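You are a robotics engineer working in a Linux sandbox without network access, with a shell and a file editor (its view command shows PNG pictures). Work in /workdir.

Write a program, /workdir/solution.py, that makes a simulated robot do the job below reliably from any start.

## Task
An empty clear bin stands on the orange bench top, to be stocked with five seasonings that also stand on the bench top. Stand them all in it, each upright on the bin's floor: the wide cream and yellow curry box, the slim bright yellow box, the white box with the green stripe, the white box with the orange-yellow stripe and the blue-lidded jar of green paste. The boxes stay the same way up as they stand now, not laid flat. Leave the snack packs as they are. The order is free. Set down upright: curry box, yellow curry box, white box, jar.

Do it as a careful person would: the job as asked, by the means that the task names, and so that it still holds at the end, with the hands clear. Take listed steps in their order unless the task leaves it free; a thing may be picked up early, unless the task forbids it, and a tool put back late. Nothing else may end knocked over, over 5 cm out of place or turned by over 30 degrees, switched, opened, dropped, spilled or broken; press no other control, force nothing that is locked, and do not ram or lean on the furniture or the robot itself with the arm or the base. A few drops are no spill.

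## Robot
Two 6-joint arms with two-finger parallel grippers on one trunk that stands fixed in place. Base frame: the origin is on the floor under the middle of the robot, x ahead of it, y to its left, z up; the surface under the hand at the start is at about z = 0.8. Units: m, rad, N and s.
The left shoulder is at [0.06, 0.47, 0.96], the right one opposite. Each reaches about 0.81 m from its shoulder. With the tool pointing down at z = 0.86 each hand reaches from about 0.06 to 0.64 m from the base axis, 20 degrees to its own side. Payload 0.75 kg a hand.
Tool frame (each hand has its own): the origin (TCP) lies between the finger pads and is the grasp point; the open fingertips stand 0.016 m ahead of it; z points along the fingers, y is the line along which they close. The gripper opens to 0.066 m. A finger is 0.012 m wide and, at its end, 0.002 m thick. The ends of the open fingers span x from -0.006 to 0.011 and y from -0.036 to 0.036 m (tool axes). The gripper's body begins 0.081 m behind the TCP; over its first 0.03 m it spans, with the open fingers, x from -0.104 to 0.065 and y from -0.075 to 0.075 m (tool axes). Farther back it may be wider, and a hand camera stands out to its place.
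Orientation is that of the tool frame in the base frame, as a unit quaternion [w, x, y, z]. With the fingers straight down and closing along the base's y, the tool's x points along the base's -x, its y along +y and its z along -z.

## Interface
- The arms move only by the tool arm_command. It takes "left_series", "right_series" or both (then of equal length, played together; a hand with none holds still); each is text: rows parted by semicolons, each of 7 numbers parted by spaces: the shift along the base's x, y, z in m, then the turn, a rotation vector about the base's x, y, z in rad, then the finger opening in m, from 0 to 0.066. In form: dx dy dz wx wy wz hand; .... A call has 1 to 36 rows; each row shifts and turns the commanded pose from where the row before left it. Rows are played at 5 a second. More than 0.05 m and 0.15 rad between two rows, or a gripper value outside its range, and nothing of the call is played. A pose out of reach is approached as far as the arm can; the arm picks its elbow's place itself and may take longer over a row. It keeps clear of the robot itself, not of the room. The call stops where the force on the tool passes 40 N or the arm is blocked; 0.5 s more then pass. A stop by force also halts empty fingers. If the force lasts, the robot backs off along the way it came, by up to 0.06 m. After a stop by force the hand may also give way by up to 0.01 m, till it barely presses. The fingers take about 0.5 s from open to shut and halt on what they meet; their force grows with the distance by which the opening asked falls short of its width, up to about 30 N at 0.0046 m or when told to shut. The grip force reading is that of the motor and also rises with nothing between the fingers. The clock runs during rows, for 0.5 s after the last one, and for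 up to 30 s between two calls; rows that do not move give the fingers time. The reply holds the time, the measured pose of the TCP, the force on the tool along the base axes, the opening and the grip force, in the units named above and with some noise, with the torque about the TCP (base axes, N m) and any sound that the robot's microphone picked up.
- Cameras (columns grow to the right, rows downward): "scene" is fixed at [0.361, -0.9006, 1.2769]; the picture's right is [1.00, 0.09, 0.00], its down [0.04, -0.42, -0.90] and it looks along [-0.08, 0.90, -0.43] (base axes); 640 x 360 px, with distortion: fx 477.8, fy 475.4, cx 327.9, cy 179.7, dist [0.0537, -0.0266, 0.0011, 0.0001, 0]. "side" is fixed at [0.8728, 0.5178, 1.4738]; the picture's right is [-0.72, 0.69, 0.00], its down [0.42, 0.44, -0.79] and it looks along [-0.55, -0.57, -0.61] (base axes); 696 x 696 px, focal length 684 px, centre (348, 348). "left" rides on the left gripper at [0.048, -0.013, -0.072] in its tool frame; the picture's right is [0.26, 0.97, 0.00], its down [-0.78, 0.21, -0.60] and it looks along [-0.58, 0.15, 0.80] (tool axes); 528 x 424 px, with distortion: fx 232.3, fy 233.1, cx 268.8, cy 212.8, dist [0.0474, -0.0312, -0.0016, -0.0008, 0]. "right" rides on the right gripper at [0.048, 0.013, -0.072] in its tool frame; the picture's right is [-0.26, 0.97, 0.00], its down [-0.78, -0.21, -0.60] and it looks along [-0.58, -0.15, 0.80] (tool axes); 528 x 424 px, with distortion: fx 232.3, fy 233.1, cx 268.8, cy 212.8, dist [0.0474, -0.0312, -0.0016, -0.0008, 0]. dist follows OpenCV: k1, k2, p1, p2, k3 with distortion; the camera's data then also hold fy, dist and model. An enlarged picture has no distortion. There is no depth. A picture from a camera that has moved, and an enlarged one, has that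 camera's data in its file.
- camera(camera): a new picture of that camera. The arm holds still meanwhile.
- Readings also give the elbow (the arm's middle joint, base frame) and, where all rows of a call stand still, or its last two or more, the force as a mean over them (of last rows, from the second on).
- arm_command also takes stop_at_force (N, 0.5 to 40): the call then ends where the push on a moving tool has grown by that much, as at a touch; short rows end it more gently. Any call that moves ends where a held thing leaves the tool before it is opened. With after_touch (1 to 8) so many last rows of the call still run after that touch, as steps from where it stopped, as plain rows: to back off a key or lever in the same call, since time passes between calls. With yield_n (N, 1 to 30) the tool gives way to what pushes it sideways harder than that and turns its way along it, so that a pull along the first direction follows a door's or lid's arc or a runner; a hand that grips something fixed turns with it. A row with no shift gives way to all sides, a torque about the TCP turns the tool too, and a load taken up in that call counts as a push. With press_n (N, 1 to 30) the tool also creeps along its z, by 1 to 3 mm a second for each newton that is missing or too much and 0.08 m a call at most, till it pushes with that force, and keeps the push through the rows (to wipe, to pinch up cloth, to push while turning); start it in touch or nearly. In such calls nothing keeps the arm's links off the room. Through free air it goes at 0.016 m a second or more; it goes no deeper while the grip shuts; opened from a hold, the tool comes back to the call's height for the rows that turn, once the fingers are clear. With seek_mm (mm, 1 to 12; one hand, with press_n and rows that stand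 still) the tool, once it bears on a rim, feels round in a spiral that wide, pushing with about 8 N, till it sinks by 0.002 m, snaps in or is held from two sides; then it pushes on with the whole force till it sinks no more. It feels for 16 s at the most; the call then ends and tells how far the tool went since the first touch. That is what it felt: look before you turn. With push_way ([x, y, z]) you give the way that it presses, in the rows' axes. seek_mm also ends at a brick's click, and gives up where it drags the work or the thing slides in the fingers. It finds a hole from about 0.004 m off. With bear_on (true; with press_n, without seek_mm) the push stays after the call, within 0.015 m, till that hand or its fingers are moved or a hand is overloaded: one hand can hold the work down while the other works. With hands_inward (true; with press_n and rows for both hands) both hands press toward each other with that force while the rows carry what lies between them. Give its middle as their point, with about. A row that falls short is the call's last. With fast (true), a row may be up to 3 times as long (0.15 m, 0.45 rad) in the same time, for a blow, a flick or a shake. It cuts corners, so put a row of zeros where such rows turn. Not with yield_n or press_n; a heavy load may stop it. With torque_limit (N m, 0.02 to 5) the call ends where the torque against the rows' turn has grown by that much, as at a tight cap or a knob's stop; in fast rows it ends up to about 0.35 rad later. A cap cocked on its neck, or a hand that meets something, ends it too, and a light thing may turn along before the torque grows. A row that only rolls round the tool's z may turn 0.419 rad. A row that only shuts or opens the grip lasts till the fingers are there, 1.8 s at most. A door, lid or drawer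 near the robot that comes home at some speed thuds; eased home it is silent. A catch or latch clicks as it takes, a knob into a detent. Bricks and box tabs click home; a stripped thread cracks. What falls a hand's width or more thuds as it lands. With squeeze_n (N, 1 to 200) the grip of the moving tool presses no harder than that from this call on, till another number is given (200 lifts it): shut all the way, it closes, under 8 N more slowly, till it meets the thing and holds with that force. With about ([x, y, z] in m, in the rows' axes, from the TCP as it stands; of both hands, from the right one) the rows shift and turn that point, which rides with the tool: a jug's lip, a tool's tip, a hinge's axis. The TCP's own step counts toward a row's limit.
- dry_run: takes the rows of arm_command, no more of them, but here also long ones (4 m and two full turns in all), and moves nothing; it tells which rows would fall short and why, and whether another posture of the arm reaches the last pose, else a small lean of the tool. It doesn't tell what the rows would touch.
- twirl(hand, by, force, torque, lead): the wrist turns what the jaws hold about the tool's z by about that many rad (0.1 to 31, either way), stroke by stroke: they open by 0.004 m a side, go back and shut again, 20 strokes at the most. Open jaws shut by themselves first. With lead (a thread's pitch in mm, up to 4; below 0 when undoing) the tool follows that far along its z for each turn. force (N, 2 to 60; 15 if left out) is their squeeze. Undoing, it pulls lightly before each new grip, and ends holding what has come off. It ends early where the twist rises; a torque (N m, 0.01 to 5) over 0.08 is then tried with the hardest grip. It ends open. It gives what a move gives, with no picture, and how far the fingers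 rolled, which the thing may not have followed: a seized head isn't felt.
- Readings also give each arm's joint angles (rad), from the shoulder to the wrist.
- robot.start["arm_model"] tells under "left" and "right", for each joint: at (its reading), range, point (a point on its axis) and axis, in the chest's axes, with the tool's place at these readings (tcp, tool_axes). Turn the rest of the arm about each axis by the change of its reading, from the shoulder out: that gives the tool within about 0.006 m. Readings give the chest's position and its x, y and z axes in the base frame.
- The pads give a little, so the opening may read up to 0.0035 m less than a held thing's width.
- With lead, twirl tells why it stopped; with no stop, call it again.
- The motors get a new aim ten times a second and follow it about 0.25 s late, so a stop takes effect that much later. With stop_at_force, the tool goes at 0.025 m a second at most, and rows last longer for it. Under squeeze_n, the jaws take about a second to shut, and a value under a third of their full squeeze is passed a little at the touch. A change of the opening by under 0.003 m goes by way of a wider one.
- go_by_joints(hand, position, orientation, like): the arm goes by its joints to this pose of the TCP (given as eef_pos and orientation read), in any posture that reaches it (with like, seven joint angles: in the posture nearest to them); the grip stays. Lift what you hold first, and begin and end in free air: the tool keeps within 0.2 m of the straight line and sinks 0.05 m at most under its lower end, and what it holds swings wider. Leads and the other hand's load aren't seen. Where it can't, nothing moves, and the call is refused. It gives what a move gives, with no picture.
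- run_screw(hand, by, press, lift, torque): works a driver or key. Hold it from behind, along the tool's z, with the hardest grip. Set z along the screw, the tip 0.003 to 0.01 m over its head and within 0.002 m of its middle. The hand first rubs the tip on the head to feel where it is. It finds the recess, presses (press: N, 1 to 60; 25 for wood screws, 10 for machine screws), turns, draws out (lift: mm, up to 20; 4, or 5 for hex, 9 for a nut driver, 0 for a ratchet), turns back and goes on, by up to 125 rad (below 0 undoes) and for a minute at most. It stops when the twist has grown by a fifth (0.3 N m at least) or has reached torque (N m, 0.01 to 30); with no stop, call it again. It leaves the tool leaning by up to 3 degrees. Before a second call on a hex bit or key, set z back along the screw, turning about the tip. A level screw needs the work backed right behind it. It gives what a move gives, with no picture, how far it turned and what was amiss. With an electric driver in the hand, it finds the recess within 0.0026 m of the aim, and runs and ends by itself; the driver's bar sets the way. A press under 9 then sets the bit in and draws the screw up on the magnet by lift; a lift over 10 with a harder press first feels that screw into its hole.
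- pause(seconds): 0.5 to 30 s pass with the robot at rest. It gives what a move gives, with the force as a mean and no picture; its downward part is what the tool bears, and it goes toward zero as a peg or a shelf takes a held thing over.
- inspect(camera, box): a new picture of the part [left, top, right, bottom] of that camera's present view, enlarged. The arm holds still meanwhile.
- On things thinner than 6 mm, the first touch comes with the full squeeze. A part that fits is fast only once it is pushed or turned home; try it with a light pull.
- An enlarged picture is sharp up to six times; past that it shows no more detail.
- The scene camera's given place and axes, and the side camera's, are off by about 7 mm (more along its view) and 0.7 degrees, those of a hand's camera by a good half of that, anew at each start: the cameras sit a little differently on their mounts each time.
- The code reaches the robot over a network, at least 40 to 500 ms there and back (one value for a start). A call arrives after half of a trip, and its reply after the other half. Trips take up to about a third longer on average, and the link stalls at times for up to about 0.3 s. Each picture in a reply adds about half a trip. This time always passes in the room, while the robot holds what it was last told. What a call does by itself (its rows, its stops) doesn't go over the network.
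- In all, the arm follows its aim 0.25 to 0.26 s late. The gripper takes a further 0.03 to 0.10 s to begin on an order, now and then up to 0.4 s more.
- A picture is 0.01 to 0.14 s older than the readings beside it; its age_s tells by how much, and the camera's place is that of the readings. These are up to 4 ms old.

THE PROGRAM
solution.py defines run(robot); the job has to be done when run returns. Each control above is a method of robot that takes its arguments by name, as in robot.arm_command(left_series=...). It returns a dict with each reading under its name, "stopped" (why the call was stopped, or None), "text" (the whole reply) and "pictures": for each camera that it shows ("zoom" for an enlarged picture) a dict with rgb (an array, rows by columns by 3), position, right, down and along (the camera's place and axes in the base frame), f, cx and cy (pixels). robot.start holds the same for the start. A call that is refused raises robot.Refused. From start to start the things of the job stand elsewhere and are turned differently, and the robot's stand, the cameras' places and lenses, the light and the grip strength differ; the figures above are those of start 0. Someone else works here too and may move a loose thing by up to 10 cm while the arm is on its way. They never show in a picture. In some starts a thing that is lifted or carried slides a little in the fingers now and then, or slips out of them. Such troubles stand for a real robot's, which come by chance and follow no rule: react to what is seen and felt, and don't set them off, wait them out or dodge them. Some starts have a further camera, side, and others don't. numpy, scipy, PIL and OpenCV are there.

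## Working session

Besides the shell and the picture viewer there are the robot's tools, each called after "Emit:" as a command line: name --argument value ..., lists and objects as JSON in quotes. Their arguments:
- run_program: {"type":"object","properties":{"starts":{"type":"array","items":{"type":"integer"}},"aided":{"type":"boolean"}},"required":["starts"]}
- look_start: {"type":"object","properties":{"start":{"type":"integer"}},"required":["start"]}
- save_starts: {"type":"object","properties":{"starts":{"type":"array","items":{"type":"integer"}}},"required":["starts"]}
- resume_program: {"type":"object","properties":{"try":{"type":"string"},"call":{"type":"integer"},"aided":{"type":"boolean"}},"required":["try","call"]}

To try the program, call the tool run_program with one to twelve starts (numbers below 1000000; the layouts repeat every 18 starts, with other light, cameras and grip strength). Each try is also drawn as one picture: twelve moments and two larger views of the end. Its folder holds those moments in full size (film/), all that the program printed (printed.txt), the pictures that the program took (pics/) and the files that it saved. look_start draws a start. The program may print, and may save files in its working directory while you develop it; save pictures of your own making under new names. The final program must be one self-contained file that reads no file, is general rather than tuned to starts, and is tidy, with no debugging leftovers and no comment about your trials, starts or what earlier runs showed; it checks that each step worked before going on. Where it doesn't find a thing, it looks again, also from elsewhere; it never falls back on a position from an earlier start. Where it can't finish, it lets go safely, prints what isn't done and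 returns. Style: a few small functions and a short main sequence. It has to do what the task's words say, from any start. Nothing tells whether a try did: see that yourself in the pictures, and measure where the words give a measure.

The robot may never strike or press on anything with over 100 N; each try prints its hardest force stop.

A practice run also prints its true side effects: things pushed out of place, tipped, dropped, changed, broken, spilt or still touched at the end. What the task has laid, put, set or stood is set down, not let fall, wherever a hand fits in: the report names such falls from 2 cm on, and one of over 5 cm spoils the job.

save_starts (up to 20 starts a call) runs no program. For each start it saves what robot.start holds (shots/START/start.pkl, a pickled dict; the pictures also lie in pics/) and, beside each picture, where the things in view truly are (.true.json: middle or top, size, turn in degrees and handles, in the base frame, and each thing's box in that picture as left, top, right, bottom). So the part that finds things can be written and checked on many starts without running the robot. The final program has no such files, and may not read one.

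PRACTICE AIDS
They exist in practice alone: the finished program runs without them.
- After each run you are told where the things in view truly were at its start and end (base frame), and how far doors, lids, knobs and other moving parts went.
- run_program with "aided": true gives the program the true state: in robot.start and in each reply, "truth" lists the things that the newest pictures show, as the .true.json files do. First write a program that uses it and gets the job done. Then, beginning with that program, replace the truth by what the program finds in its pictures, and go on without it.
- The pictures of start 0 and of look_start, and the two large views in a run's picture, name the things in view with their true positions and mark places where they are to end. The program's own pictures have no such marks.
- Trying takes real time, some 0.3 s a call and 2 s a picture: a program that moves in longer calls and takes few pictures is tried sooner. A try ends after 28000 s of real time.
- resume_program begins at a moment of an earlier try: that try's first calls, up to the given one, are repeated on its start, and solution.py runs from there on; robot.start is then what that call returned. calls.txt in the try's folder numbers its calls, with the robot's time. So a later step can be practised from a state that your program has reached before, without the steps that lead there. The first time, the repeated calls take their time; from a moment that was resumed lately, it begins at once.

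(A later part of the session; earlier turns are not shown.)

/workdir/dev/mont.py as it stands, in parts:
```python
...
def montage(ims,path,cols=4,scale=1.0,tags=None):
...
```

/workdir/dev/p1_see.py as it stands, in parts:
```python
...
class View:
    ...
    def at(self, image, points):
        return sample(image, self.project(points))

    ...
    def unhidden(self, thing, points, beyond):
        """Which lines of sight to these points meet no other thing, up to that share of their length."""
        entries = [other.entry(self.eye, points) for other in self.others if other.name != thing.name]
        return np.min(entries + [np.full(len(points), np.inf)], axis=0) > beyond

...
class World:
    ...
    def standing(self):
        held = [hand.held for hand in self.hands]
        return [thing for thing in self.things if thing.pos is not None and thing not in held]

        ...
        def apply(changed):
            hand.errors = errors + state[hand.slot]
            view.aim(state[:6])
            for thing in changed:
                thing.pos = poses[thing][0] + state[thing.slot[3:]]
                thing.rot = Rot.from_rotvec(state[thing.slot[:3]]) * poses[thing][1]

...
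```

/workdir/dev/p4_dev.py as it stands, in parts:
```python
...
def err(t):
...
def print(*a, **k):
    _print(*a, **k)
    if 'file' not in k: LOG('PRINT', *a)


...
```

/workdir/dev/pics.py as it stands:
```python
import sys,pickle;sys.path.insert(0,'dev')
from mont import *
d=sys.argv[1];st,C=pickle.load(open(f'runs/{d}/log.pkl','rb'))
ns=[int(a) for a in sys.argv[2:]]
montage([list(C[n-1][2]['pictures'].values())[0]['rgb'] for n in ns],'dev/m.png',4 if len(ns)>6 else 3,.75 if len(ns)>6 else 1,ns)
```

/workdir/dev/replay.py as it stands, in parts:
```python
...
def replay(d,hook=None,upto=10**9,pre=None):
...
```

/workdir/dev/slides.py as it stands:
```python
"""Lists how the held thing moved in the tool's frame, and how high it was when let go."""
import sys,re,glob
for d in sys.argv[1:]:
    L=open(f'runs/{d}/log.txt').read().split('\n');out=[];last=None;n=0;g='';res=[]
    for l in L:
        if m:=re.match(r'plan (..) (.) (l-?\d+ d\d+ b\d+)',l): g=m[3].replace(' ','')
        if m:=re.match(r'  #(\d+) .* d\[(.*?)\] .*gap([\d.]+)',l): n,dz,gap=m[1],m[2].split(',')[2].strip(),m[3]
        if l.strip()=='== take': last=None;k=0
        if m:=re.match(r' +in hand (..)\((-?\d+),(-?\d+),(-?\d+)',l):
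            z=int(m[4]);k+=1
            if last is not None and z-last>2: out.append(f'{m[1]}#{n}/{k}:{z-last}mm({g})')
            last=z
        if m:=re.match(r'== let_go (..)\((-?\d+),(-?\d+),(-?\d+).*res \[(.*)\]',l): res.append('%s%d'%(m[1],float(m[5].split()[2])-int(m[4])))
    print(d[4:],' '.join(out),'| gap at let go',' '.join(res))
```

View /workdir/dev/m.png

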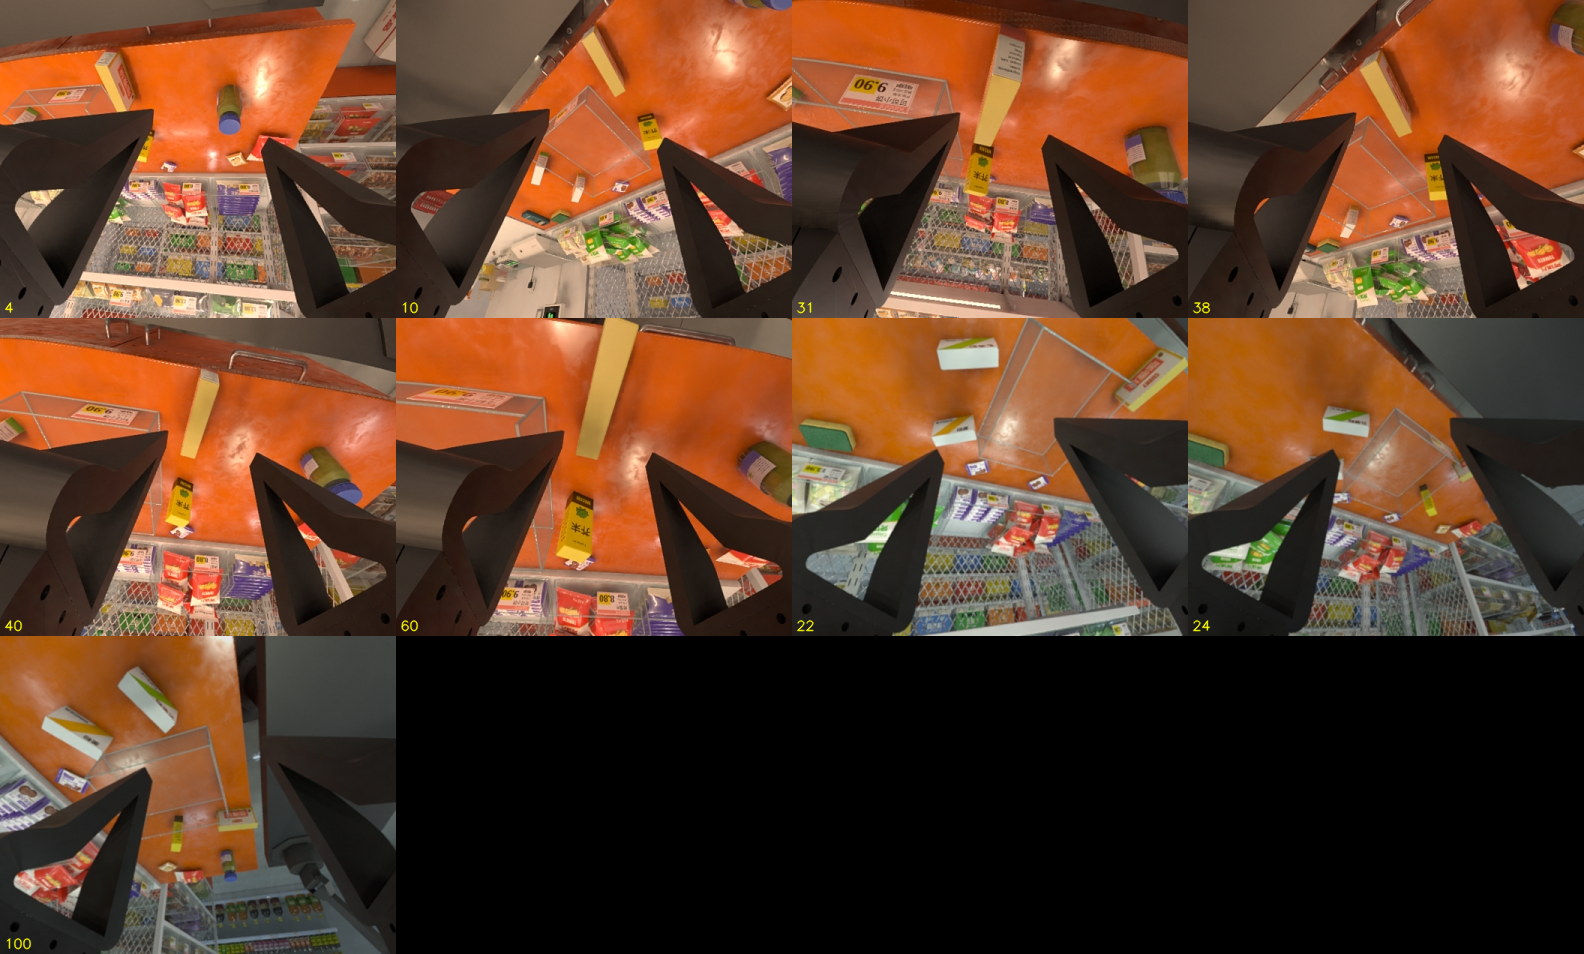

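```bash
cd /workdir; python3 dev/slides.py $(ls runs | grep "^01[013]") | grep -v "^start[0-9]*  |" | sed 's/| gap.*//' ; grep -l "slipped" runs/*/printed.txt; grep -h -B6 "PRINT.*slipped" runs/0{08,09,10,11}*/log.txt | grep -v "move res\|^plan" | cut -c1-130
```

```text
start12 cu#41/7:6mm(l10d28b0) cu#43/9:8mm(l10d28b0) fi#75/4:3mm(l0d36b0) sl#153/9:4mm(l0d38b0) 
start18 cu#43/5:6mm(l20d36b0) ja#188/3:90mm(l50d7b0) 
start19 cu#39/3:85mm(l20d20b20) fi#112/6:4mm(l0d36b0) se#144/6:5mm(l0d36b0) sl#181/3:3mm(l10d38b0) sl#182/4:5mm(l10d38b0) sl#184/6:4mm(l10d38b0) 
start20 se#110/6:5mm(l0d36b0) ja#177/7:3mm(l0d7b0) 
start23 cu#37/7:4mm(l10d20b0) sl#143/7:4mm(l30d26b0) 
start3 cu#36/3:5mm(l30d36b20) fi#68/3:5mm(l0d36b0) fi#72/7:9mm(l0d36b0) 
start24 fi#74/7:4mm(l0d36b0) 
start26 fi#69/2:28mm(l0d36b0) se#108/7:4mm(l0d36b0) sl#143/3:21mm(l50d26b0) 
start27 fi#73/2:5mm(l0d36b0) fi#77/6:6mm(l0d36b0) se#105/3:5mm(l10d20b0) sl#145/8:5mm(l10d38b0) 
start28 se#147/6:4mm(l0d36b0) sl#182/5:3mm(l0d38b0) 
start29 cu#44/11:3mm(l10d28b10) se#108/5:6mm(l10d20b0) se#111/8:4mm(l10d20b0) sl#140/2:8mm(l10d38b0) 
start30 cu#36/3:5mm(l10d28b0) fi#78/9:5mm(l0d36b0) se#108/7:12mm(l10d36b0) 
start32 se#197/3:89mm(l0d36b0) sl#279/6:5mm(l10d38b0) 
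start33 fi#82/9:6mm(l-1d36b0) sl#148/6:4mm(l10d38b0) sl#151/9:3mm(l10d38b0) 
start34 fi#72/3:9mm(l0d36b0) fi#73/4:11mm(l0d36b0) se#107/3:5mm(l20d20b0) 
start49 cu#50/9:5mm(l10d28b10) fi#87/7:4mm(l0d36b0) sl#157/3:14mm(l30d38b0) 
start50 ja#614/2:22mm(l20d7b0) ja#618/6:169mm(l20d7b0) 
start52 fi#76/6:4mm(l0d36b0) 
start53 cu#45/6:4mm(l30d36b0) cu#48/9:5mm(l30d36b0) fi#102/11:3mm(l20d12b20) sl#163/2:4mm(l10d26b0) sl#165/4:4mm(l10d26b0) 
start56 se#119/6:6mm(l0d36b0) 
start57 se#113/4:7mm(l0d36b0) se#116/7:4mm(l0d36b0) sl#150/2:6mm(l40d14b0) 
start59 se#114/8:4mm(l20d28b10) sl#159/9:3mm(l30d38b0) 
runs/008_start23/printed.txt
runs/010_start18/printed.txt
runs/010_start19/printed.txt
runs/011_start32/printed.txt
runs/013_start50/printed.txt
  #39 t69.2 l n3 d[-2, 3, -40] -> [380.2, -37.9, 990.6] gap25.6 F[3, -2, 5]  
      in hand cu(4,8,29,1 T3)
  #40 t70.5 l n3 d[-2, 0, -40] -> [378.1, -38.2, 949.0] gap25.6 F[-5, 8, 0]  
      in hand cu(5,5,29,1)
  #41 t72.1 l n2 d[0, 1, -38] -> [377.4, -38.1, 913.0] gap0.2 F[6, -7, 2] stopped in row 2 (left hand): the held thing left the to
      in hand cu(2,3,48,1)
PRINT Step given up: the curry box slipped out
--
== set_down 
  #187 t309.0 l n2 d[0, 0, 41] -> [494.0, 361.0, 935.9] gap46.5 F[1, 0, -14]  
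      in hand ja(10,0,-2 T2)
  #188 t311.2 l n3 d[2, -1, 60] -> [499.8, 358.1, 1003.2] gap0.0 F[-1, 1, -1] stopped in row 3 (left hand): the held thing left th
      in hand ja(-2,-12,88)
PRINT Step given up: the jar slipped out
--
== set_down 
  #38 t70.0 l n2 d[0, 0, 42] -> [396.9, 152.5, 875.7] gap25.5 F[0, 0, -10]  
      in hand cu(2,1,0,0 T2)
  #39 t71.8 l n3 d[2, -3, 60] -> [401.8, 146.8, 937.4] gap0.0 F[1, -2, -7]  
      in hand cu(79,-17,85,-2)
PRINT Step given up: the curry box slipped out
--
== set_down 
  #196 t328.3 r n2 d[-1, 0, 42] -> [555.4, -185.2, 837.3] gap29.0 F[17, 10, -7]  
      in hand se(2,0,-3,0)
  #197 t329.9 r n3 d[4, 2, 75] -> [562.4, -180.7, 915.9] gap0.0 F[-6, -3, -8]  
      in hand se(3,-4,86,-3)
PRINT Step given up: the second white box slipped outgrep: runs/009*/log.txt: No such file or directory
```

```bash
cd /workdir; cat > dev/colours.py <<'E'
"""Per run and hand: the colours of the bench, the fingers and the things' tops, in the program's own pictures."""
import sys;sys.path[:0]=['/workdir','/workdir/dev']
from replay import *
out={}
for d in sys.argv[1:]:
    R={'left':[],'right':[]}
    def hook(W,v,seen):
        row={}
        for t in W.standing():
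            if t.kind=='bin' or np.linalg.norm(t.pos-v.eye)>.42: continue
            top=t.pos+t.rot.apply(t.top);ok=(v.at(v.clear,top)>.9)&v.unhidden(t,top,1)
            if ok.mean()>.6 and '?' not in S.err(t): row[t.name[:2]]=np.median(v.at(v.rgb,top)[ok],0)
        row['bench']=np.median(v.rgb[v.orange>.9],0)
        R[v.hand.name].append((v.n,row,cv2.resize(v.rgb,None,fx=.25,fy=.25,interpolation=cv2.INTER_AREA).astype(np.float16)))
    replay(d,hook,130)
    pickle.dump(R,open(f'/tmp/col_{d}.pkl','wb'));print(d,flush=True)
E
L=$(ls runs | grep "^01[0-3]"); echo $L | xargs -n 6 -P 2 python3 dev/colours.py > /tmp/col.log 2>&1; tail -3 /tmp/col.log
```

```text
013_start53
013_start58
013_start59
```

```bash
cd /workdir; grep "^held" runs/007_start1/log.txt | head -30; grep "^held" runs/008_start9/log.txt | head -20;  cat dev/mont.py; cat dev/inhand.py
```

```text
held #56 cu(3,5,-2,1) [20. 12. 20.]
held #61 cu(5,4,-3,0) [20. 12. 20.]
held #64 cu(5,6,-2,1 T4) [20. 12. 20.]
held #70 cu(4,5,1,1) [20. 12. 20.]
held #75 cu(4,5,-2,0) [20. 12. 20.]
held #97 fi(8,0,0,1) [ 0. 24.  0.]
held #102 fi(8,0,-1,1) [ 0. 24.  0.]
held #106 fi(1,3,4,1) [ 0. 24.  0.]
held #114 fi(4,2,4,0) [ 0. 24.  0.]
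held #123 fi(4,3,3,0) [ 0. 24.  0.]
held #143 se(7,-1,-2,0) [ 0. 24.  0.]
held #148 se(7,-2,-2,0) [ 0. 24.  0.]
held #152 se(6,-1,-3,0) [ 0. 24.  0.]
held #158 se(6,1,-2,0) [ 0. 24.  0.]
held #162 se(5,2,-2,0) [ 0. 24.  0.]
held #188 sl(2,7,1,2) [30. 26.  0.]
held #193 sl(4,7,-1,2 T4) [30. 26.  0.]
held #198 sl(8,6,3,2 T6) [30. 26.  0.]
held #213 sl(7,5,7,1) [30. 26.  0.]
held #222 sl(5,3,6,1) [30. 26.  0.]
held #240 ja(2,5,-1) [0. 9. 0.]
held #245 ja(3,5,-2) [0. 9. 0.]
held #249 ja(6,3,-1 T2) [0. 9. 0.]
held #258 ja(5,3,-1) [0. 9. 0.]
held #261 ja(4,2,0) [0. 9. 0.]
held #257 se(-20,53,-5,4) [ 0. 24.  0.]
held #268 se(-20,54,-6,5 T4) [ 0. 24.  0.]
held #279 se(-20,54,-11,4 T6) [ 0. 24.  0.]
held #290 se(-20,55,-18,4 T6) [ 0. 24.  0.]
held #302 se(-21,52,-31,5 T11) [ 0. 24.  0.]
held #314 se(-20,51,-31,5 T11) [ 0. 24.  0.]
held #327 se(-21,51,-31,4 T11) [ 0. 24.  0.]
held #340 se(-21,52,-31,5 T11) [ 0. 24.  0.]
held #352 se(-20,51,-31,5 T11) [ 0. 24.  0.]
held #365 se(-20,51,-32,4 T11) [ 0. 24.  0.]
held #377 se(-20,51,-31,5 T11) [ 0. 24.  0.]
held #389 se(-21,51,-31,5 T11) [ 0. 24.  0.]
held #401 se(-20,51,-31,5 T11) [ 0. 24.  0.]
held #414 se(-21,51,-31,5 T11) [ 0. 24.  0.]
held #428 se(-20,51,-32,4 T11) [ 0. 24.  0.]
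held #441 se(-20,51,-31,5 T11) [ 0. 24.  0.]
held #454 se(-20,51,-31,5 T11) [ 0. 24.  0.]
held #467 se(-20,51,-32,5 T11) [ 0. 24.  0.]
import cv2,numpy as np
def montage(ims,path,cols=4,scale=1.0,tags=None):
    out=[]
    for i,im in enumerate(ims):
        im=np.ascontiguousarray(im[...,::-1]) if im.ndim==3 else cv2.cvtColor(im,cv2.COLOR_GRAY2BGR)
        if scale!=1: im=cv2.resize(im,None,fx=scale,fy=scale,interpolation=cv2.INTER_AREA)
        if out and im.shape!=out[0].shape: im=cv2.resize(im,out[0].shape[1::-1],interpolation=cv2.INTER_AREA)
        if tags: cv2.putText(im,str(tags[i]),(4,im.shape[0]-6),0,.45,(0,255,255),1,cv2.LINE_AA)
        out.append(im)
    while len(out)%cols: out.append(np.zeros_like(out[0]))
    cv2.imwrite(path,np.vstack([np.hstack(out[i:i+cols]) for i in range(0,len(out),cols)]))
def overlay(pic,v,things,sc=1.5,rows=300):
    K=np.array([[pic['f'],0,pic['cx']],[0,pic['fy'],pic['cy']],[0,0,1]])
    im=cv2.resize(cv2.undistort(pic['rgb'],K,np.array(pic['dist'],float)),None,fx=sc,fy=sc,interpolation=cv2.INTER_CUBIC)
    for t in things:
        if t.pos is None: continue
        e=t.edges[t.on_outline(t.rot.inv().apply(v.eye-t.pos))]
        U=v.project(t.pos+t.rot.apply(e[:,0]))
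        for u in U:
            if abs(u).max()<2000: cv2.circle(im,tuple(int(a) for a in ((u+.5)*sc-.5)*4),4,(0,255,255) if 'second' not in t.name else (255,0,255),-1,cv2.LINE_AA,2)
    return im[:int(rows*sc)]
def measure_grip(view, thing, grip):
    """The grip as the picture shows it: a thing may have slid or tipped between the fingers."""
    best = np.array(grip[:3])
    grid = np.array(list(itertools.product(np.linspace(-1, 1, 9), np.linspace(-1, 1, 11), np.linspace(-1, 1, 7))))
    inward = -(thing.edges[:, 2] + thing.edges[:, 3])
    for scale, margin in ((1, 0.002), (0.35, 0.001), (0.12, 0.0006)):
        trials = best + scale * grid * [0.2, 0.015, 0.008]
        turns = tool_rot(grip.turn, trials[:, 0])
        offsets = turn_z(grip.turn).apply(np.c_[-trials[:, 2], 0 * trials[:, 2], thing.size[2] - trials[:, 1]])
        axes = (view.tool_rot * turns.inv()).as_matrix()
        outline = thing.on_outline(offsets + turns.apply(view.mount_pos + view.hand.camera_shift))
        inner, outer = (view.tool_pos + np.einsum("tij,tnj->tni", axes, thing.edges[:, 0] + side * margin * inward - offsets[:, None])
                        for side in (1, -1))
        whole = view.at(view.whole, inner) * view.at(view.whole, outer) * outline
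        step = np.linalg.norm(view.at(view.colour, inner) - view.at(view.colour, outer), axis=-1)
        scores = (ramp(step, 0.05, 0.4) * view.at(view.own(thing), inner) * whole).sum(1) / (whole.sum(1) + 3)
        scores -= 0.03 * np.square((trials - grip[:3]) / [0.2, 0.015, 0.008]).sum(1)
        best = trials[scores.argmax()]
    return Grip(*best, grip.turn), scores.max()
```

```bash
cd /workdir; python3 dev/pics.py 007_start1 56 70 97 123 188 222 240 261; cp dev/m.png dev/m2.png; python3 - <<'E'
import pickle,glob,numpy as np
rows=[]
for f in sorted(glob.glob('/tmp/col_*.pkl')):
    R=pickle.load(open(f,'rb'))
    for h,L in R.items():
        D={}
        for n,row,_ in L:
            for k,c in row.items(): D.setdefault({'se':'fi'}.get(k,k),[]).append(c)
        M={k:np.median(v,0) for k,v in D.items()}
        rows.append((f[9:-4]+h[0],M))
def r(M,k): return '%s %.2f %.2f'%(k[:2],M[k][1]/M[k][0],M[k][2]/M[k][1]) if k in M else ' '*12
rows.sort(key=lambda x:x[1]['bench'][1]/x[1]['bench'][0])
for n,M in rows[:14]+rows[44:50]+rows[-10:]: print(n.ljust(13),*[r(M,k) for k in('bench','cu','sl','fi','ja')],'R%d'%M['bench'][0],sep=' | ')
E
```

```text
013_start50l  | be 0.47 0.43 | cu 0.77 0.50 | sl 0.79 0.27 |              | ja 0.95 1.39 | R208
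012_start41l  | be 0.52 0.43 | cu 0.90 0.49 |              |              |              | R166
011_start29r  | be 0.53 0.36 | cu 0.90 0.51 |              | fi 0.99 0.90 |              | R191
012_start47l  | be 0.53 0.42 | cu 0.90 0.53 | sl 0.92 0.43 |              |              | R177
010_start16l  | be 0.54 0.43 | cu 0.92 0.58 |              |              |              | R194
012_start37r  | be 0.54 0.38 | cu 0.92 0.55 |              | fi 1.01 0.92 |              | R158
011_start25r  | be 0.54 0.43 | cu 0.91 0.54 |              | fi 1.01 0.92 |              | R160
011_start33r  | be 0.54 0.40 | cu 0.94 0.52 |              | fi 1.03 0.93 |              | R154
011_start33l  | be 0.54 0.42 | cu 0.94 0.52 |              |              |              | R151
011_start25l  | be 0.54 0.51 | cu 0.88 0.51 | sl 0.90 0.30 |              |              | R174
013_start55r  | be 0.54 0.37 | cu 0.92 0.51 |              | fi 1.02 0.92 |              | R213
013_start57l  | be 0.54 0.43 |              |              |              |              | R188
013_start58r  | be 0.54 0.39 | cu 0.93 0.52 | sl 0.95 0.33 | fi 1.02 0.91 |              | R186
012_start46r  | be 0.54 0.41 | cu 0.94 0.56 |              | fi 1.03 0.94 |              | R194
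013_start49l  | be 0.56 0.46 | cu 0.96 0.53 |              |              |              | R151
012_start37l  | be 0.56 0.52 | cu 0.96 0.55 | sl 1.00 0.57 |              | ja 1.23 1.64 | R169
012_start42r  | be 0.56 0.37 | cu 0.95 0.54 |              | fi 1.06 0.97 |              | R159
012_start47r  | be 0.56 0.38 | cu 0.95 0.53 |              | fi 1.05 0.94 |              | R199
010_start9l   | be 0.56 0.45 | cu 0.98 0.55 |              |              | ja 1.05 0.93 | R167
011_start32r  | be 0.56 0.37 |              |              | fi 1.05 0.94 |              | R166
013_start53l  | be 0.59 0.48 | cu 0.97 0.55 |              | fi 1.03 0.95 |              | R171
013_start58l  | be 0.59 0.48 | cu 0.96 0.53 |              |              |              | R152
013_start52r  | be 0.59 0.39 | cu 0.98 0.58 |              | fi 1.07 0.96 |              | R208
012_start38r  | be 0.59 0.44 | cu 0.96 0.54 |              | fi 1.08 0.95 |              | R171
011_start24r  | be 0.59 0.38 | cu 1.02 0.55 |              | fi 1.12 0.97 |              | R166
013_start59l  | be 0.59 0.46 | cu 0.98 0.57 |              |              |              | R148
013_start55l  | be 0.60 0.46 | cu 0.96 0.56 |              |              | ja 1.24 1.64 | R158
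010_start3l   | be 0.60 0.45 |              | sl 1.07 0.41 |              |              | R178
012_start46l  | be 0.61 0.49 | cu 1.01 0.57 |              |              |              | R155
010_start22l  | be 0.62 0.50 | cu 1.05 0.59 |              |              |              | R172
```

View /workdir/dev/m2.png

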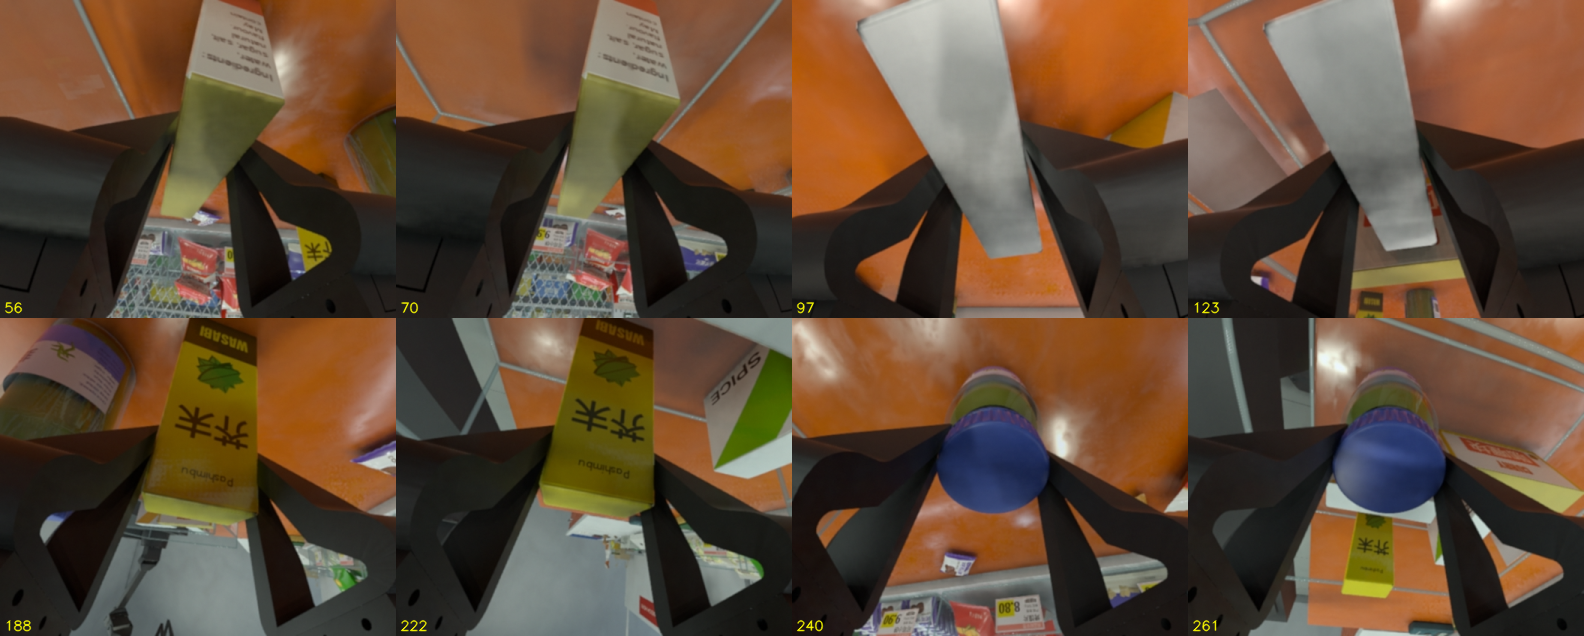

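Emit:
save_starts --starts '[50,100,101,102,103,104,105,106,107,108,109,110,111,112,113,114,115,116,117,118]'

```text
shots/50: start.pkl, pics/000_scene.true.json, pics/000_right.true.json, pics/000_left.true.json, pics/000_side.true.json
shots/100: start.pkl, pics/000_scene.true.json, pics/000_right.true.json, pics/000_left.true.json, pics/000_side.true.json
shots/101: start.pkl, pics/000_scene.true.json, pics/000_right.true.json, pics/000_left.true.json, pics/000_side.true.json
shots/102: start.pkl, pics/000_scene.true.json, pics/000_right.true.json, pics/000_left.true.json, pics/000_side.true.json
shots/103: start.pkl, pics/000_scene.true.json, pics/000_right.true.json, pics/000_left.true.json, pics/000_side.true.json
shots/104: start.pkl, pics/000_scene.true.json, pics/000_right.true.json, pics/000_left.true.json, pics/000_side.true.json
shots/105: start.pkl, pics/000_scene.true.json, pics/000_right.true.json, pics/000_left.true.json, pics/000_side.true.json
shots/106: start.pkl, pics/000_scene.true.json, pics/000_right.true.json, pics/000_left.true.json, pics/000_side.true.json
shots/107: start.pkl, pics/000_scene.true.json, pics/000_right.true.json, pics/000_left.true.json, pics/000_side.true.json
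shots/108: start.pkl, pics/000_scene.true.json, pics/000_right.true.json, pics/000_left.true.json, pics/000_side.true.json
shots/109: start.pkl, pics/000_scene.true.json, pics/000_right.true.json, pics/000_left.true.json, pics/000_side.true.json
shots/110: start.pkl, pics/000_scene.true.json, pics/000_right.true.json, pics/000_left.true.json, pics/000_side.true.json
shots/111: start.pkl, pics/000_scene.true.json, pics/000_right.true.json, pics/000_left.true.json, pics/000_side.true.json
shots/112: start.pkl, pics/000_scene.true.json, pics/000_right.true.json, pics/000_left.true.json, pics/000_side.true.json
shots/113: start.pkl, pics/000_scene.true.json, pics/000_right.true.json, pics/000_left.true.json, pics/000_side.true.json
shots/114: start.pkl, pics/000_scene.true.json, pics/000_right.true.json, pics/000_left.true.json, pics/000_side.true.json
shots/115: start.pkl, pics/000_scene.true.json, pics/000_right.true.json, pics/000_left.true.json, pics/000_side.true.json
shots/116: start.pkl, pics/000_scene.true.json, pics/000_right.true.json, pics/000_left.true.json, pics/000_side.true.json
shots/117: start.pkl, pics/000_scene.true.json, pics/000_right.true.json, pics/000_left.true.json, pics/000_side.true.json
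shots/118: start.pkl, pics/000_scene.true.json, pics/000_right.true.json, pics/000_left.true.json, pics/000_side.true.json
```

Emit:
save_starts --starts '[119,120,121,122,123,124,125,126,127,128,129,130,131,132,133,134,135,136,137,138]'

```text
shots/119: start.pkl, pics/000_scene.true.json, pics/000_right.true.json, pics/000_left.true.json, pics/000_side.true.json
shots/120: start.pkl, pics/000_scene.true.json, pics/000_right.true.json, pics/000_left.true.json, pics/000_side.true.json
shots/121: start.pkl, pics/000_scene.true.json, pics/000_right.true.json, pics/000_left.true.json, pics/000_side.true.json
shots/122: start.pkl, pics/000_scene.true.json, pics/000_right.true.json, pics/000_left.true.json, pics/000_side.true.json
shots/123: start.pkl, pics/000_scene.true.json, pics/000_right.true.json, pics/000_left.true.json, pics/000_side.true.json
shots/124: start.pkl, pics/000_scene.true.json, pics/000_right.true.json, pics/000_left.true.json, pics/000_side.true.json
shots/125: start.pkl, pics/000_scene.true.json, pics/000_right.true.json, pics/000_left.true.json, pics/000_side.true.json
shots/126: start.pkl, pics/000_scene.true.json, pics/000_right.true.json, pics/000_left.true.json, pics/000_side.true.json
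shots/127: start.pkl, pics/000_scene.true.json, pics/000_right.true.json, pics/000_left.true.json, pics/000_side.true.json
shots/128: start.pkl, pics/000_scene.true.json, pics/000_right.true.json, pics/000_left.true.json, pics/000_side.true.json
shots/129: start.pkl, pics/000_scene.true.json, pics/000_right.true.json, pics/000_left.true.json, pics/000_side.true.json
shots/130: start.pkl, pics/000_scene.true.json, pics/000_right.true.json, pics/000_left.true.json, pics/000_side.true.json
shots/131: start.pkl, pics/000_scene.true.json, pics/000_right.true.json, pics/000_left.true.json, pics/000_side.true.json
shots/132: start.pkl, pics/000_scene.true.json, pics/000_right.true.json, pics/000_left.true.json, pics/000_side.true.json
shots/133: start.pkl, pics/000_scene.true.json, pics/000_right.true.json, pics/000_left.true.json, pics/000_side.true.json
shots/134: start.pkl, pics/000_scene.true.json, pics/000_right.true.json, pics/000_left.true.json, pics/000_side.true.json
shots/135: start.pkl, pics/000_scene.true.json, pics/000_right.true.json, pics/000_left.true.json, pics/000_side.true.json
shots/136: start.pkl, pics/000_scene.true.json, pics/000_right.true.json, pics/000_left.true.json, pics/000_side.true.json
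shots/137: start.pkl, pics/000_scene.true.json, pics/000_right.true.json, pics/000_left.true.json, pics/000_side.true.json
shots/138: start.pkl, pics/000_scene.true.json, pics/000_right.true.json, pics/000_left.true.json, pics/000_side.true.json
```

Emit:
save_starts --starts '[139,140,141,142,143,144,145,146,147,148,149,150,151,152,153,154,155,156,157,158]'

```text
shots/139: start.pkl, pics/000_scene.true.json, pics/000_right.true.json, pics/000_left.true.json, pics/000_side.true.json
shots/140: start.pkl, pics/000_scene.true.json, pics/000_right.true.json, pics/000_left.true.json, pics/000_side.true.json
shots/141: start.pkl, pics/000_scene.true.json, pics/000_right.true.json, pics/000_left.true.json, pics/000_side.true.json
shots/142: start.pkl, pics/000_scene.true.json, pics/000_right.true.json, pics/000_left.true.json, pics/000_side.true.json
shots/143: start.pkl, pics/000_scene.true.json, pics/000_right.true.json, pics/000_left.true.json, pics/000_side.true.json
shots/144: start.pkl, pics/000_scene.true.json, pics/000_right.true.json, pics/000_left.true.json, pics/000_side.true.json
shots/145: start.pkl, pics/000_scene.true.json, pics/000_right.true.json, pics/000_left.true.json, pics/000_side.true.json
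shots/146: start.pkl, pics/000_scene.true.json, pics/000_right.true.json, pics/000_left.true.json, pics/000_side.true.json
shots/147: start.pkl, pics/000_scene.true.json, pics/000_right.true.json, pics/000_left.true.json, pics/000_side.true.json
shots/148: start.pkl, pics/000_scene.true.json, pics/000_right.true.json, pics/000_left.true.json, pics/000_side.true.json
shots/149: start.pkl, pics/000_scene.true.json, pics/000_right.true.json, pics/000_left.true.json, pics/000_side.true.json
shots/150: start.pkl, pics/000_scene.true.json, pics/000_right.true.json, pics/000_left.true.json, pics/000_side.true.json
shots/151: start.pkl, pics/000_scene.true.json, pics/000_right.true.json, pics/000_left.true.json, pics/000_side.true.json
shots/152: start.pkl, pics/000_scene.true.json, pics/000_right.true.json, pics/000_left.true.json, pics/000_side.true.json
shots/153: start.pkl, pics/000_scene.true.json, pics/000_right.true.json, pics/000_left.true.json, pics/000_side.true.json
shots/154: start.pkl, pics/000_scene.true.json, pics/000_right.true.json, pics/000_left.true.json, pics/000_side.true.json
shots/155: start.pkl, pics/000_scene.true.json, pics/000_right.true.json, pics/000_left.true.json, pics/000_side.true.json
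shots/156: start.pkl, pics/000_scene.true.json, pics/000_right.true.json, pics/000_left.true.json, pics/000_side.true.json
shots/157: start.pkl, pics/000_scene.true.json, pics/000_right.true.json, pics/000_left.true.json, pics/000_side.true.json
shots/158: start.pkl, pics/000_scene.true.json, pics/000_right.true.json, pics/000_left.true.json, pics/000_side.true.json
```

Emit:
save_starts --starts '[159,160,161,162,163,164,165,166,167,168,169,170,171,172,173,174,175,176,177,178]'

```text
shots/159: start.pkl, pics/000_scene.true.json, pics/000_right.true.json, pics/000_left.true.json, pics/000_side.true.json
shots/160: start.pkl, pics/000_scene.true.json, pics/000_right.true.json, pics/000_left.true.json, pics/000_side.true.json
shots/161: start.pkl, pics/000_scene.true.json, pics/000_right.true.json, pics/000_left.true.json, pics/000_side.true.json
shots/162: start.pkl, pics/000_scene.true.json, pics/000_right.true.json, pics/000_left.true.json, pics/000_side.true.json
shots/163: start.pkl, pics/000_scene.true.json, pics/000_right.true.json, pics/000_left.true.json, pics/000_side.true.json
shots/164: start.pkl, pics/000_scene.true.json, pics/000_right.true.json, pics/000_left.true.json, pics/000_side.true.json
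shots/165: start.pkl, pics/000_scene.true.json, pics/000_right.true.json, pics/000_left.true.json, pics/000_side.true.json
shots/166: start.pkl, pics/000_scene.true.json, pics/000_right.true.json, pics/000_left.true.json, pics/000_side.true.json
shots/167: start.pkl, pics/000_scene.true.json, pics/000_right.true.json, pics/000_left.true.json, pics/000_side.true.json
shots/168: start.pkl, pics/000_scene.true.json, pics/000_right.true.json, pics/000_left.true.json, pics/000_side.true.json
shots/169: start.pkl, pics/000_scene.true.json, pics/000_right.true.json, pics/000_left.true.json, pics/000_side.true.json
shots/170: start.pkl, pics/000_scene.true.json, pics/000_right.true.json, pics/000_left.true.json, pics/000_side.true.json
shots/171: start.pkl, pics/000_scene.true.json, pics/000_right.true.json, pics/000_left.true.json, pics/000_side.true.json
shots/172: start.pkl, pics/000_scene.true.json, pics/000_right.true.json, pics/000_left.true.json, pics/000_side.true.json
shots/173: start.pkl, pics/000_scene.true.json, pics/000_right.true.json, pics/000_left.true.json, pics/000_side.true.json
shots/174: start.pkl, pics/000_scene.true.json, pics/000_right.true.json, pics/000_left.true.json, pics/000_side.true.json
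shots/175: start.pkl, pics/000_scene.true.json, pics/000_right.true.json, pics/000_left.true.json, pics/000_side.true.json
shots/176: start.pkl, pics/000_scene.true.json, pics/000_right.true.json, pics/000_left.true.json, pics/000_side.true.json
shots/177: start.pkl, pics/000_scene.true.json, pics/000_right.true.json, pics/000_left.true.json, pics/000_side.true.json
shots/178: start.pkl, pics/000_scene.true.json, pics/000_right.true.json, pics/000_left.true.json, pics/000_side.true.json
```

Emit:
save_starts --starts '[179,180,181,182,183,184,185,186,187,188,189,190,191,192,193,194,195,196,197,198]'

```text
shots/179: start.pkl, pics/000_scene.true.json, pics/000_right.true.json, pics/000_left.true.json, pics/000_side.true.json
shots/180: start.pkl, pics/000_scene.true.json, pics/000_right.true.json, pics/000_left.true.json, pics/000_side.true.json
shots/181: start.pkl, pics/000_scene.true.json, pics/000_right.true.json, pics/000_left.true.json, pics/000_side.true.json
shots/182: start.pkl, pics/000_scene.true.json, pics/000_right.true.json, pics/000_left.true.json, pics/000_side.true.json
shots/183: start.pkl, pics/000_scene.true.json, pics/000_right.true.json, pics/000_left.true.json, pics/000_side.true.json
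shots/184: start.pkl, pics/000_scene.true.json, pics/000_right.true.json, pics/000_left.true.json, pics/000_side.true.json
shots/185: start.pkl, pics/000_scene.true.json, pics/000_right.true.json, pics/000_left.true.json, pics/000_side.true.json
shots/186: start.pkl, pics/000_scene.true.json, pics/000_right.true.json, pics/000_left.true.json, pics/000_side.true.json
shots/187: start.pkl, pics/000_scene.true.json, pics/000_right.true.json, pics/000_left.true.json, pics/000_side.true.json
shots/188: start.pkl, pics/000_scene.true.json, pics/000_right.true.json, pics/000_left.true.json, pics/000_side.true.json
shots/189: start.pkl, pics/000_scene.true.json, pics/000_right.true.json, pics/000_left.true.json, pics/000_side.true.json
shots/190: start.pkl, pics/000_scene.true.json, pics/000_right.true.json, pics/000_left.true.json, pics/000_side.true.json
shots/191: start.pkl, pics/000_scene.true.json, pics/000_right.true.json, pics/000_left.true.json, pics/000_side.true.json
shots/192: start.pkl, pics/000_scene.true.json, pics/000_right.true.json, pics/000_left.true.json, pics/000_side.true.json
shots/193: start.pkl, pics/000_scene.true.json, pics/000_right.true.json, pics/000_left.true.json, pics/000_side.true.json
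shots/194: start.pkl, pics/000_scene.true.json, pics/000_right.true.json, pics/000_left.true.json, pics/000_side.true.json
shots/195: start.pkl, pics/000_scene.true.json, pics/000_right.true.json, pics/000_left.true.json, pics/000_side.true.json
shots/196: start.pkl, pics/000_scene.true.json, pics/000_right.true.json, pics/000_left.true.json, pics/000_side.true.json
shots/197: start.pkl, pics/000_scene.true.json, pics/000_right.true.json, pics/000_left.true.json, pics/000_side.true.json
shots/198: start.pkl, pics/000_scene.true.json, pics/000_right.true.json, pics/000_left.true.json, pics/000_side.true.json
```

```bash
cd /workdir; cat > dev/casts.py <<'E'
import sys,pickle,glob,numpy as np,cv2
sys.path.insert(0,'dev');from mont import *
rows=[]
for f in glob.glob('shots/*/start.pkl'):
    st=pickle.load(open(f,'rb'));s=int(f.split('/')[1])
    for h in('left','right'):
        raw=st['pictures'][h]['rgb'];rgb=cv2.GaussianBlur(raw.astype(np.float32),(0,0),.7)+5;r,g,b=cv2.split(rgb)
        m=(g/r<.78)&(b/g<.7)&(r>70);m[260:]=0
        fing=rgb[200:260,20:110].reshape(-1,3) if h=='left' else rgb[200:260,-110:-20].reshape(-1,3);fc=fing.mean(0)
        d=raw.astype(float)-cv2.medianBlur(raw,5);noise=np.median(abs(d[m]),0)[1]*1.48
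        rows.append((s,h,*np.percentile((g/r)[m],[25,50]),np.percentile((b/g)[m],25),np.median(r[m]),(raw[...,0][m]>250).mean(),fc[1]/fc[0],fc[2]/fc[1],fc[0]/r[m].mean(),d[m].std(),m.mean(),raw))
A=np.array([r[2:-1] for r in rows]);np.set_printoptions(precision=3,suppress=True,linewidth=150)
print('gr25 gr50 bg25 R sat fGR fBG fLight noise share');print(np.percentile(A,[0,1,5,25,50,75,95,99,100],axis=0));print(np.corrcoef(A[:,[0,1,2,3,5,6]].T))
pick=[]
for k in(0,2,3,8):
    o=np.argsort(A[:,k]);pick+=list(o[:2])+list(o[-2:])
montage([rows[i][-1][:300] for i in pick],'dev/m.png',4,.7,['%d%s %s'%(rows[i][0],rows[i][1][0],A[i,[0,2,3,8]].round(2)) for i in pick])
for i in np.argsort(A[:,0])[[0,1,2,3,4,5,6,7,-5,-4,-3,-2,-1]]: print(rows[i][:2],A[i])
E
python3 dev/casts.py
```

```text
gr25 gr50 bg25 R sat fGR fBG fLight noise share
[[  0.44    0.464   0.244 128.495   0.      0.624   0.561   0.18    0.957   0.158]
 [  0.494   0.523   0.273 133.245   0.      0.689   0.645   0.194   0.993   0.235]
 [  0.515   0.536   0.294 141.881   0.      0.725   0.691   0.203   1.13    0.278]
 [  0.53    0.554   0.324 155.726   0.      0.793   0.804   0.235   1.358   0.329]
 [  0.539   0.565   0.344 165.711   0.      0.842   0.853   0.259   1.636   0.36 ]
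 [  0.549   0.58    0.367 176.226   0.      0.882   0.884   0.307   1.95    0.383]
 [  0.565   0.603   0.41  192.163   0.      0.927   0.925   0.389   2.606   0.408]
 [  0.575   0.613   0.432 207.728   0.      0.956   0.949   0.431   2.947   0.415]
 [  0.59    0.616   0.452 214.623   0.01    1.008   1.005   0.527   3.423   0.426]]
[[ 1.     0.887  0.345 -0.065  0.399  0.238]
 [ 0.887  1.     0.554 -0.091  0.314  0.166]
 [ 0.345  0.554  1.    -0.063 -0.079 -0.008]
 [-0.065 -0.091 -0.063  1.     0.01  -0.005]
 [ 0.399  0.314 -0.079  0.01   1.     0.825]
 [ 0.238  0.166 -0.008 -0.005  0.825  1.   ]]
(50, 'left') [  0.44    0.464   0.326 199.593   0.      0.624   0.697   0.289   2.934   0.403]
(188, 'right') [  0.445   0.48    0.334 183.995   0.      0.761   0.683   0.268   2.454   0.34 ]
(190, 'left') [  0.489   0.535   0.363 170.85    0.      0.729   0.807   0.255   1.552   0.368]
(192, 'left') [  0.496   0.523   0.32  169.836   0.      0.737   0.727   0.312   3.423   0.261]
(161, 'left') [  0.497   0.524   0.302 155.06    0.      0.796   0.841   0.205   2.611   0.392]
(25, 'left') [  0.5     0.523   0.36  187.259   0.      0.715   0.711   0.37    1.587   0.367]
(154, 'right') [  0.502   0.549   0.395 157.861   0.      0.749   0.791   0.308   1.349   0.371]
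(29, 'right') [  0.509   0.539   0.316 192.048   0.      0.828   0.825   0.236   2.018   0.365]
(182, 'right') [  0.57    0.613   0.452 214.623   0.01    0.899   0.878   0.246   1.874   0.356]
(194, 'right') [  0.573   0.594   0.36  170.429   0.      0.979   0.939   0.266   1.34    0.349]
(148, 'right') [  0.579   0.597   0.365 143.695   0.      0.934   1.005   0.198   1.215   0.298]
(3, 'left') [  0.581   0.612   0.398 187.63    0.      0.929   0.944   0.294   1.927   0.392]
(22, 'left') [  0.59    0.616   0.399 163.585   0.      0.794   0.662   0.388   2.313   0.292]
```

View /workdir/dev/m.png

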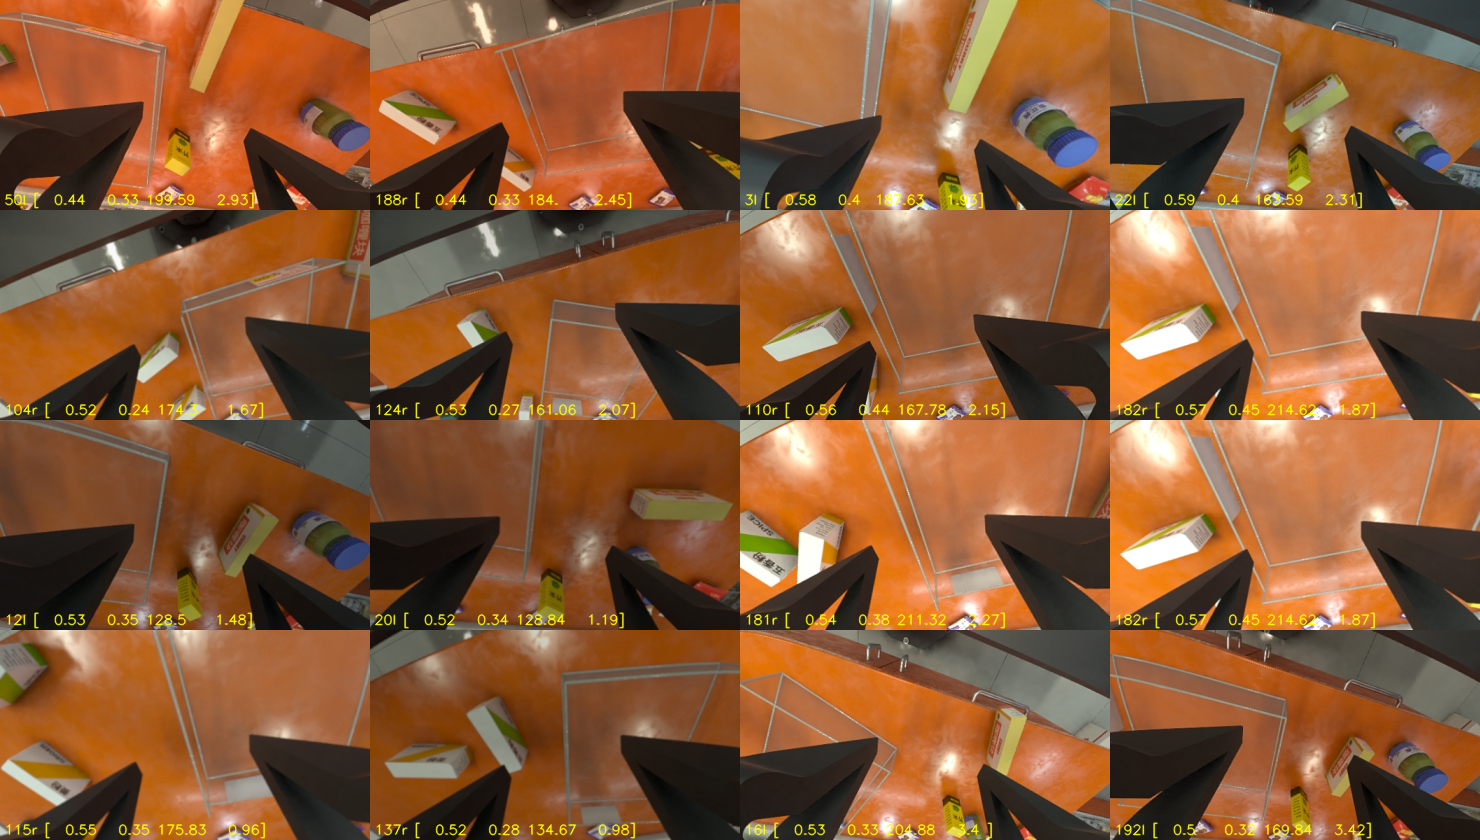

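```bash
cd /workdir; python3 - <<'E'
import pickle,glob,numpy as np,cv2
np.set_printoptions(precision=3,suppress=True,linewidth=150)
X=[];Y={k:[] for k in('cu','fi','sl')}
for f in sorted(glob.glob('/tmp/col_*.pkl')):
    R=pickle.load(open(f,'rb'));st,_=pickle.load(open('runs/%s/log.pkl'%f[9:-4],'rb'))
    for h,L in R.items():
        r,g,b=cv2.split(cv2.blur(st['pictures'][h]['rgb'],(3,3))+5.);m=(g/r<.78)&(b/g<.7)&(r>70)
        X.append([*np.percentile((g/r)[m],[5,10,25,50]),np.percentile((b/g)[m],10),np.median(r[m])])
        for k in Y:
            c=[c for n,row,_ in L for kk,c in row.items() if {'se':'fi'}.get(kk,kk)==k and c[1]>90]
            Y[k].append(np.median([[x[1]/x[0],x[2]/x[1],x[1]] for x in c],0) if len(c)>1 else [np.nan]*3)
X=np.array(X);print(np.median(X,0))
for k in Y:
    y=np.array(Y[k]);ok=~np.isnan(y[:,0]);print(k,ok.sum(),'median',np.median(y[ok],0),'sd',np.log(y[ok]).std(0),'min',y[ok].min(0),'max',y[ok].max(0))
    for j in range(5):
        out=[]
        for c in(0,1):
            p=np.polyfit(np.log(X[ok,j]),np.log(y[ok,c]),1);out+=[p[0],(np.log(y[ok,c])-np.polyval(p,np.log(X[ok,j]))).std()]
        print('  ',j,np.array(out))
E
```

```text
[  0.516   0.525   0.538   0.562   0.249 166.5  ]
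cu 73 median [  0.954   0.545 160.34 ] sd [0.037 0.047 0.098] min [  0.779   0.495 122.061] max [  1.048   0.623 201.849]
   0 [0.829 0.018 0.604 0.041]
   1 [0.895 0.015 0.607 0.041]
   2 [0.932 0.014 0.584 0.042]
   3 [0.846 0.019 0.526 0.043]
   4 [0.033 0.037 0.048 0.047]
fi 48 median [  1.048   0.94  188.164] sd [0.022 0.017 0.086] min [  0.993   0.902 153.647] max [  1.119   0.975 241.459]
   0 [0.862 0.009 0.53  0.012]
   1 [0.893 0.009 0.541 0.012]
   2 [0.898 0.01  0.527 0.012]
   3 [0.584 0.017 0.305 0.015]
   4 [-0.038  0.021 -0.032  0.017]
sl 7 median [  0.97    0.341 193.295] sd [0.083 0.173 0.092] min [  0.794   0.26  164.406] max [  1.068   0.409 217.521]
   0 [1.067 0.009 1.333 0.138]
   1 [1.06  0.009 1.352 0.137]
   2 [1.059 0.009 1.385 0.135]
   3 [1.079 0.01  1.474 0.131]
   4 [0.237 0.079 0.745 0.149]
```

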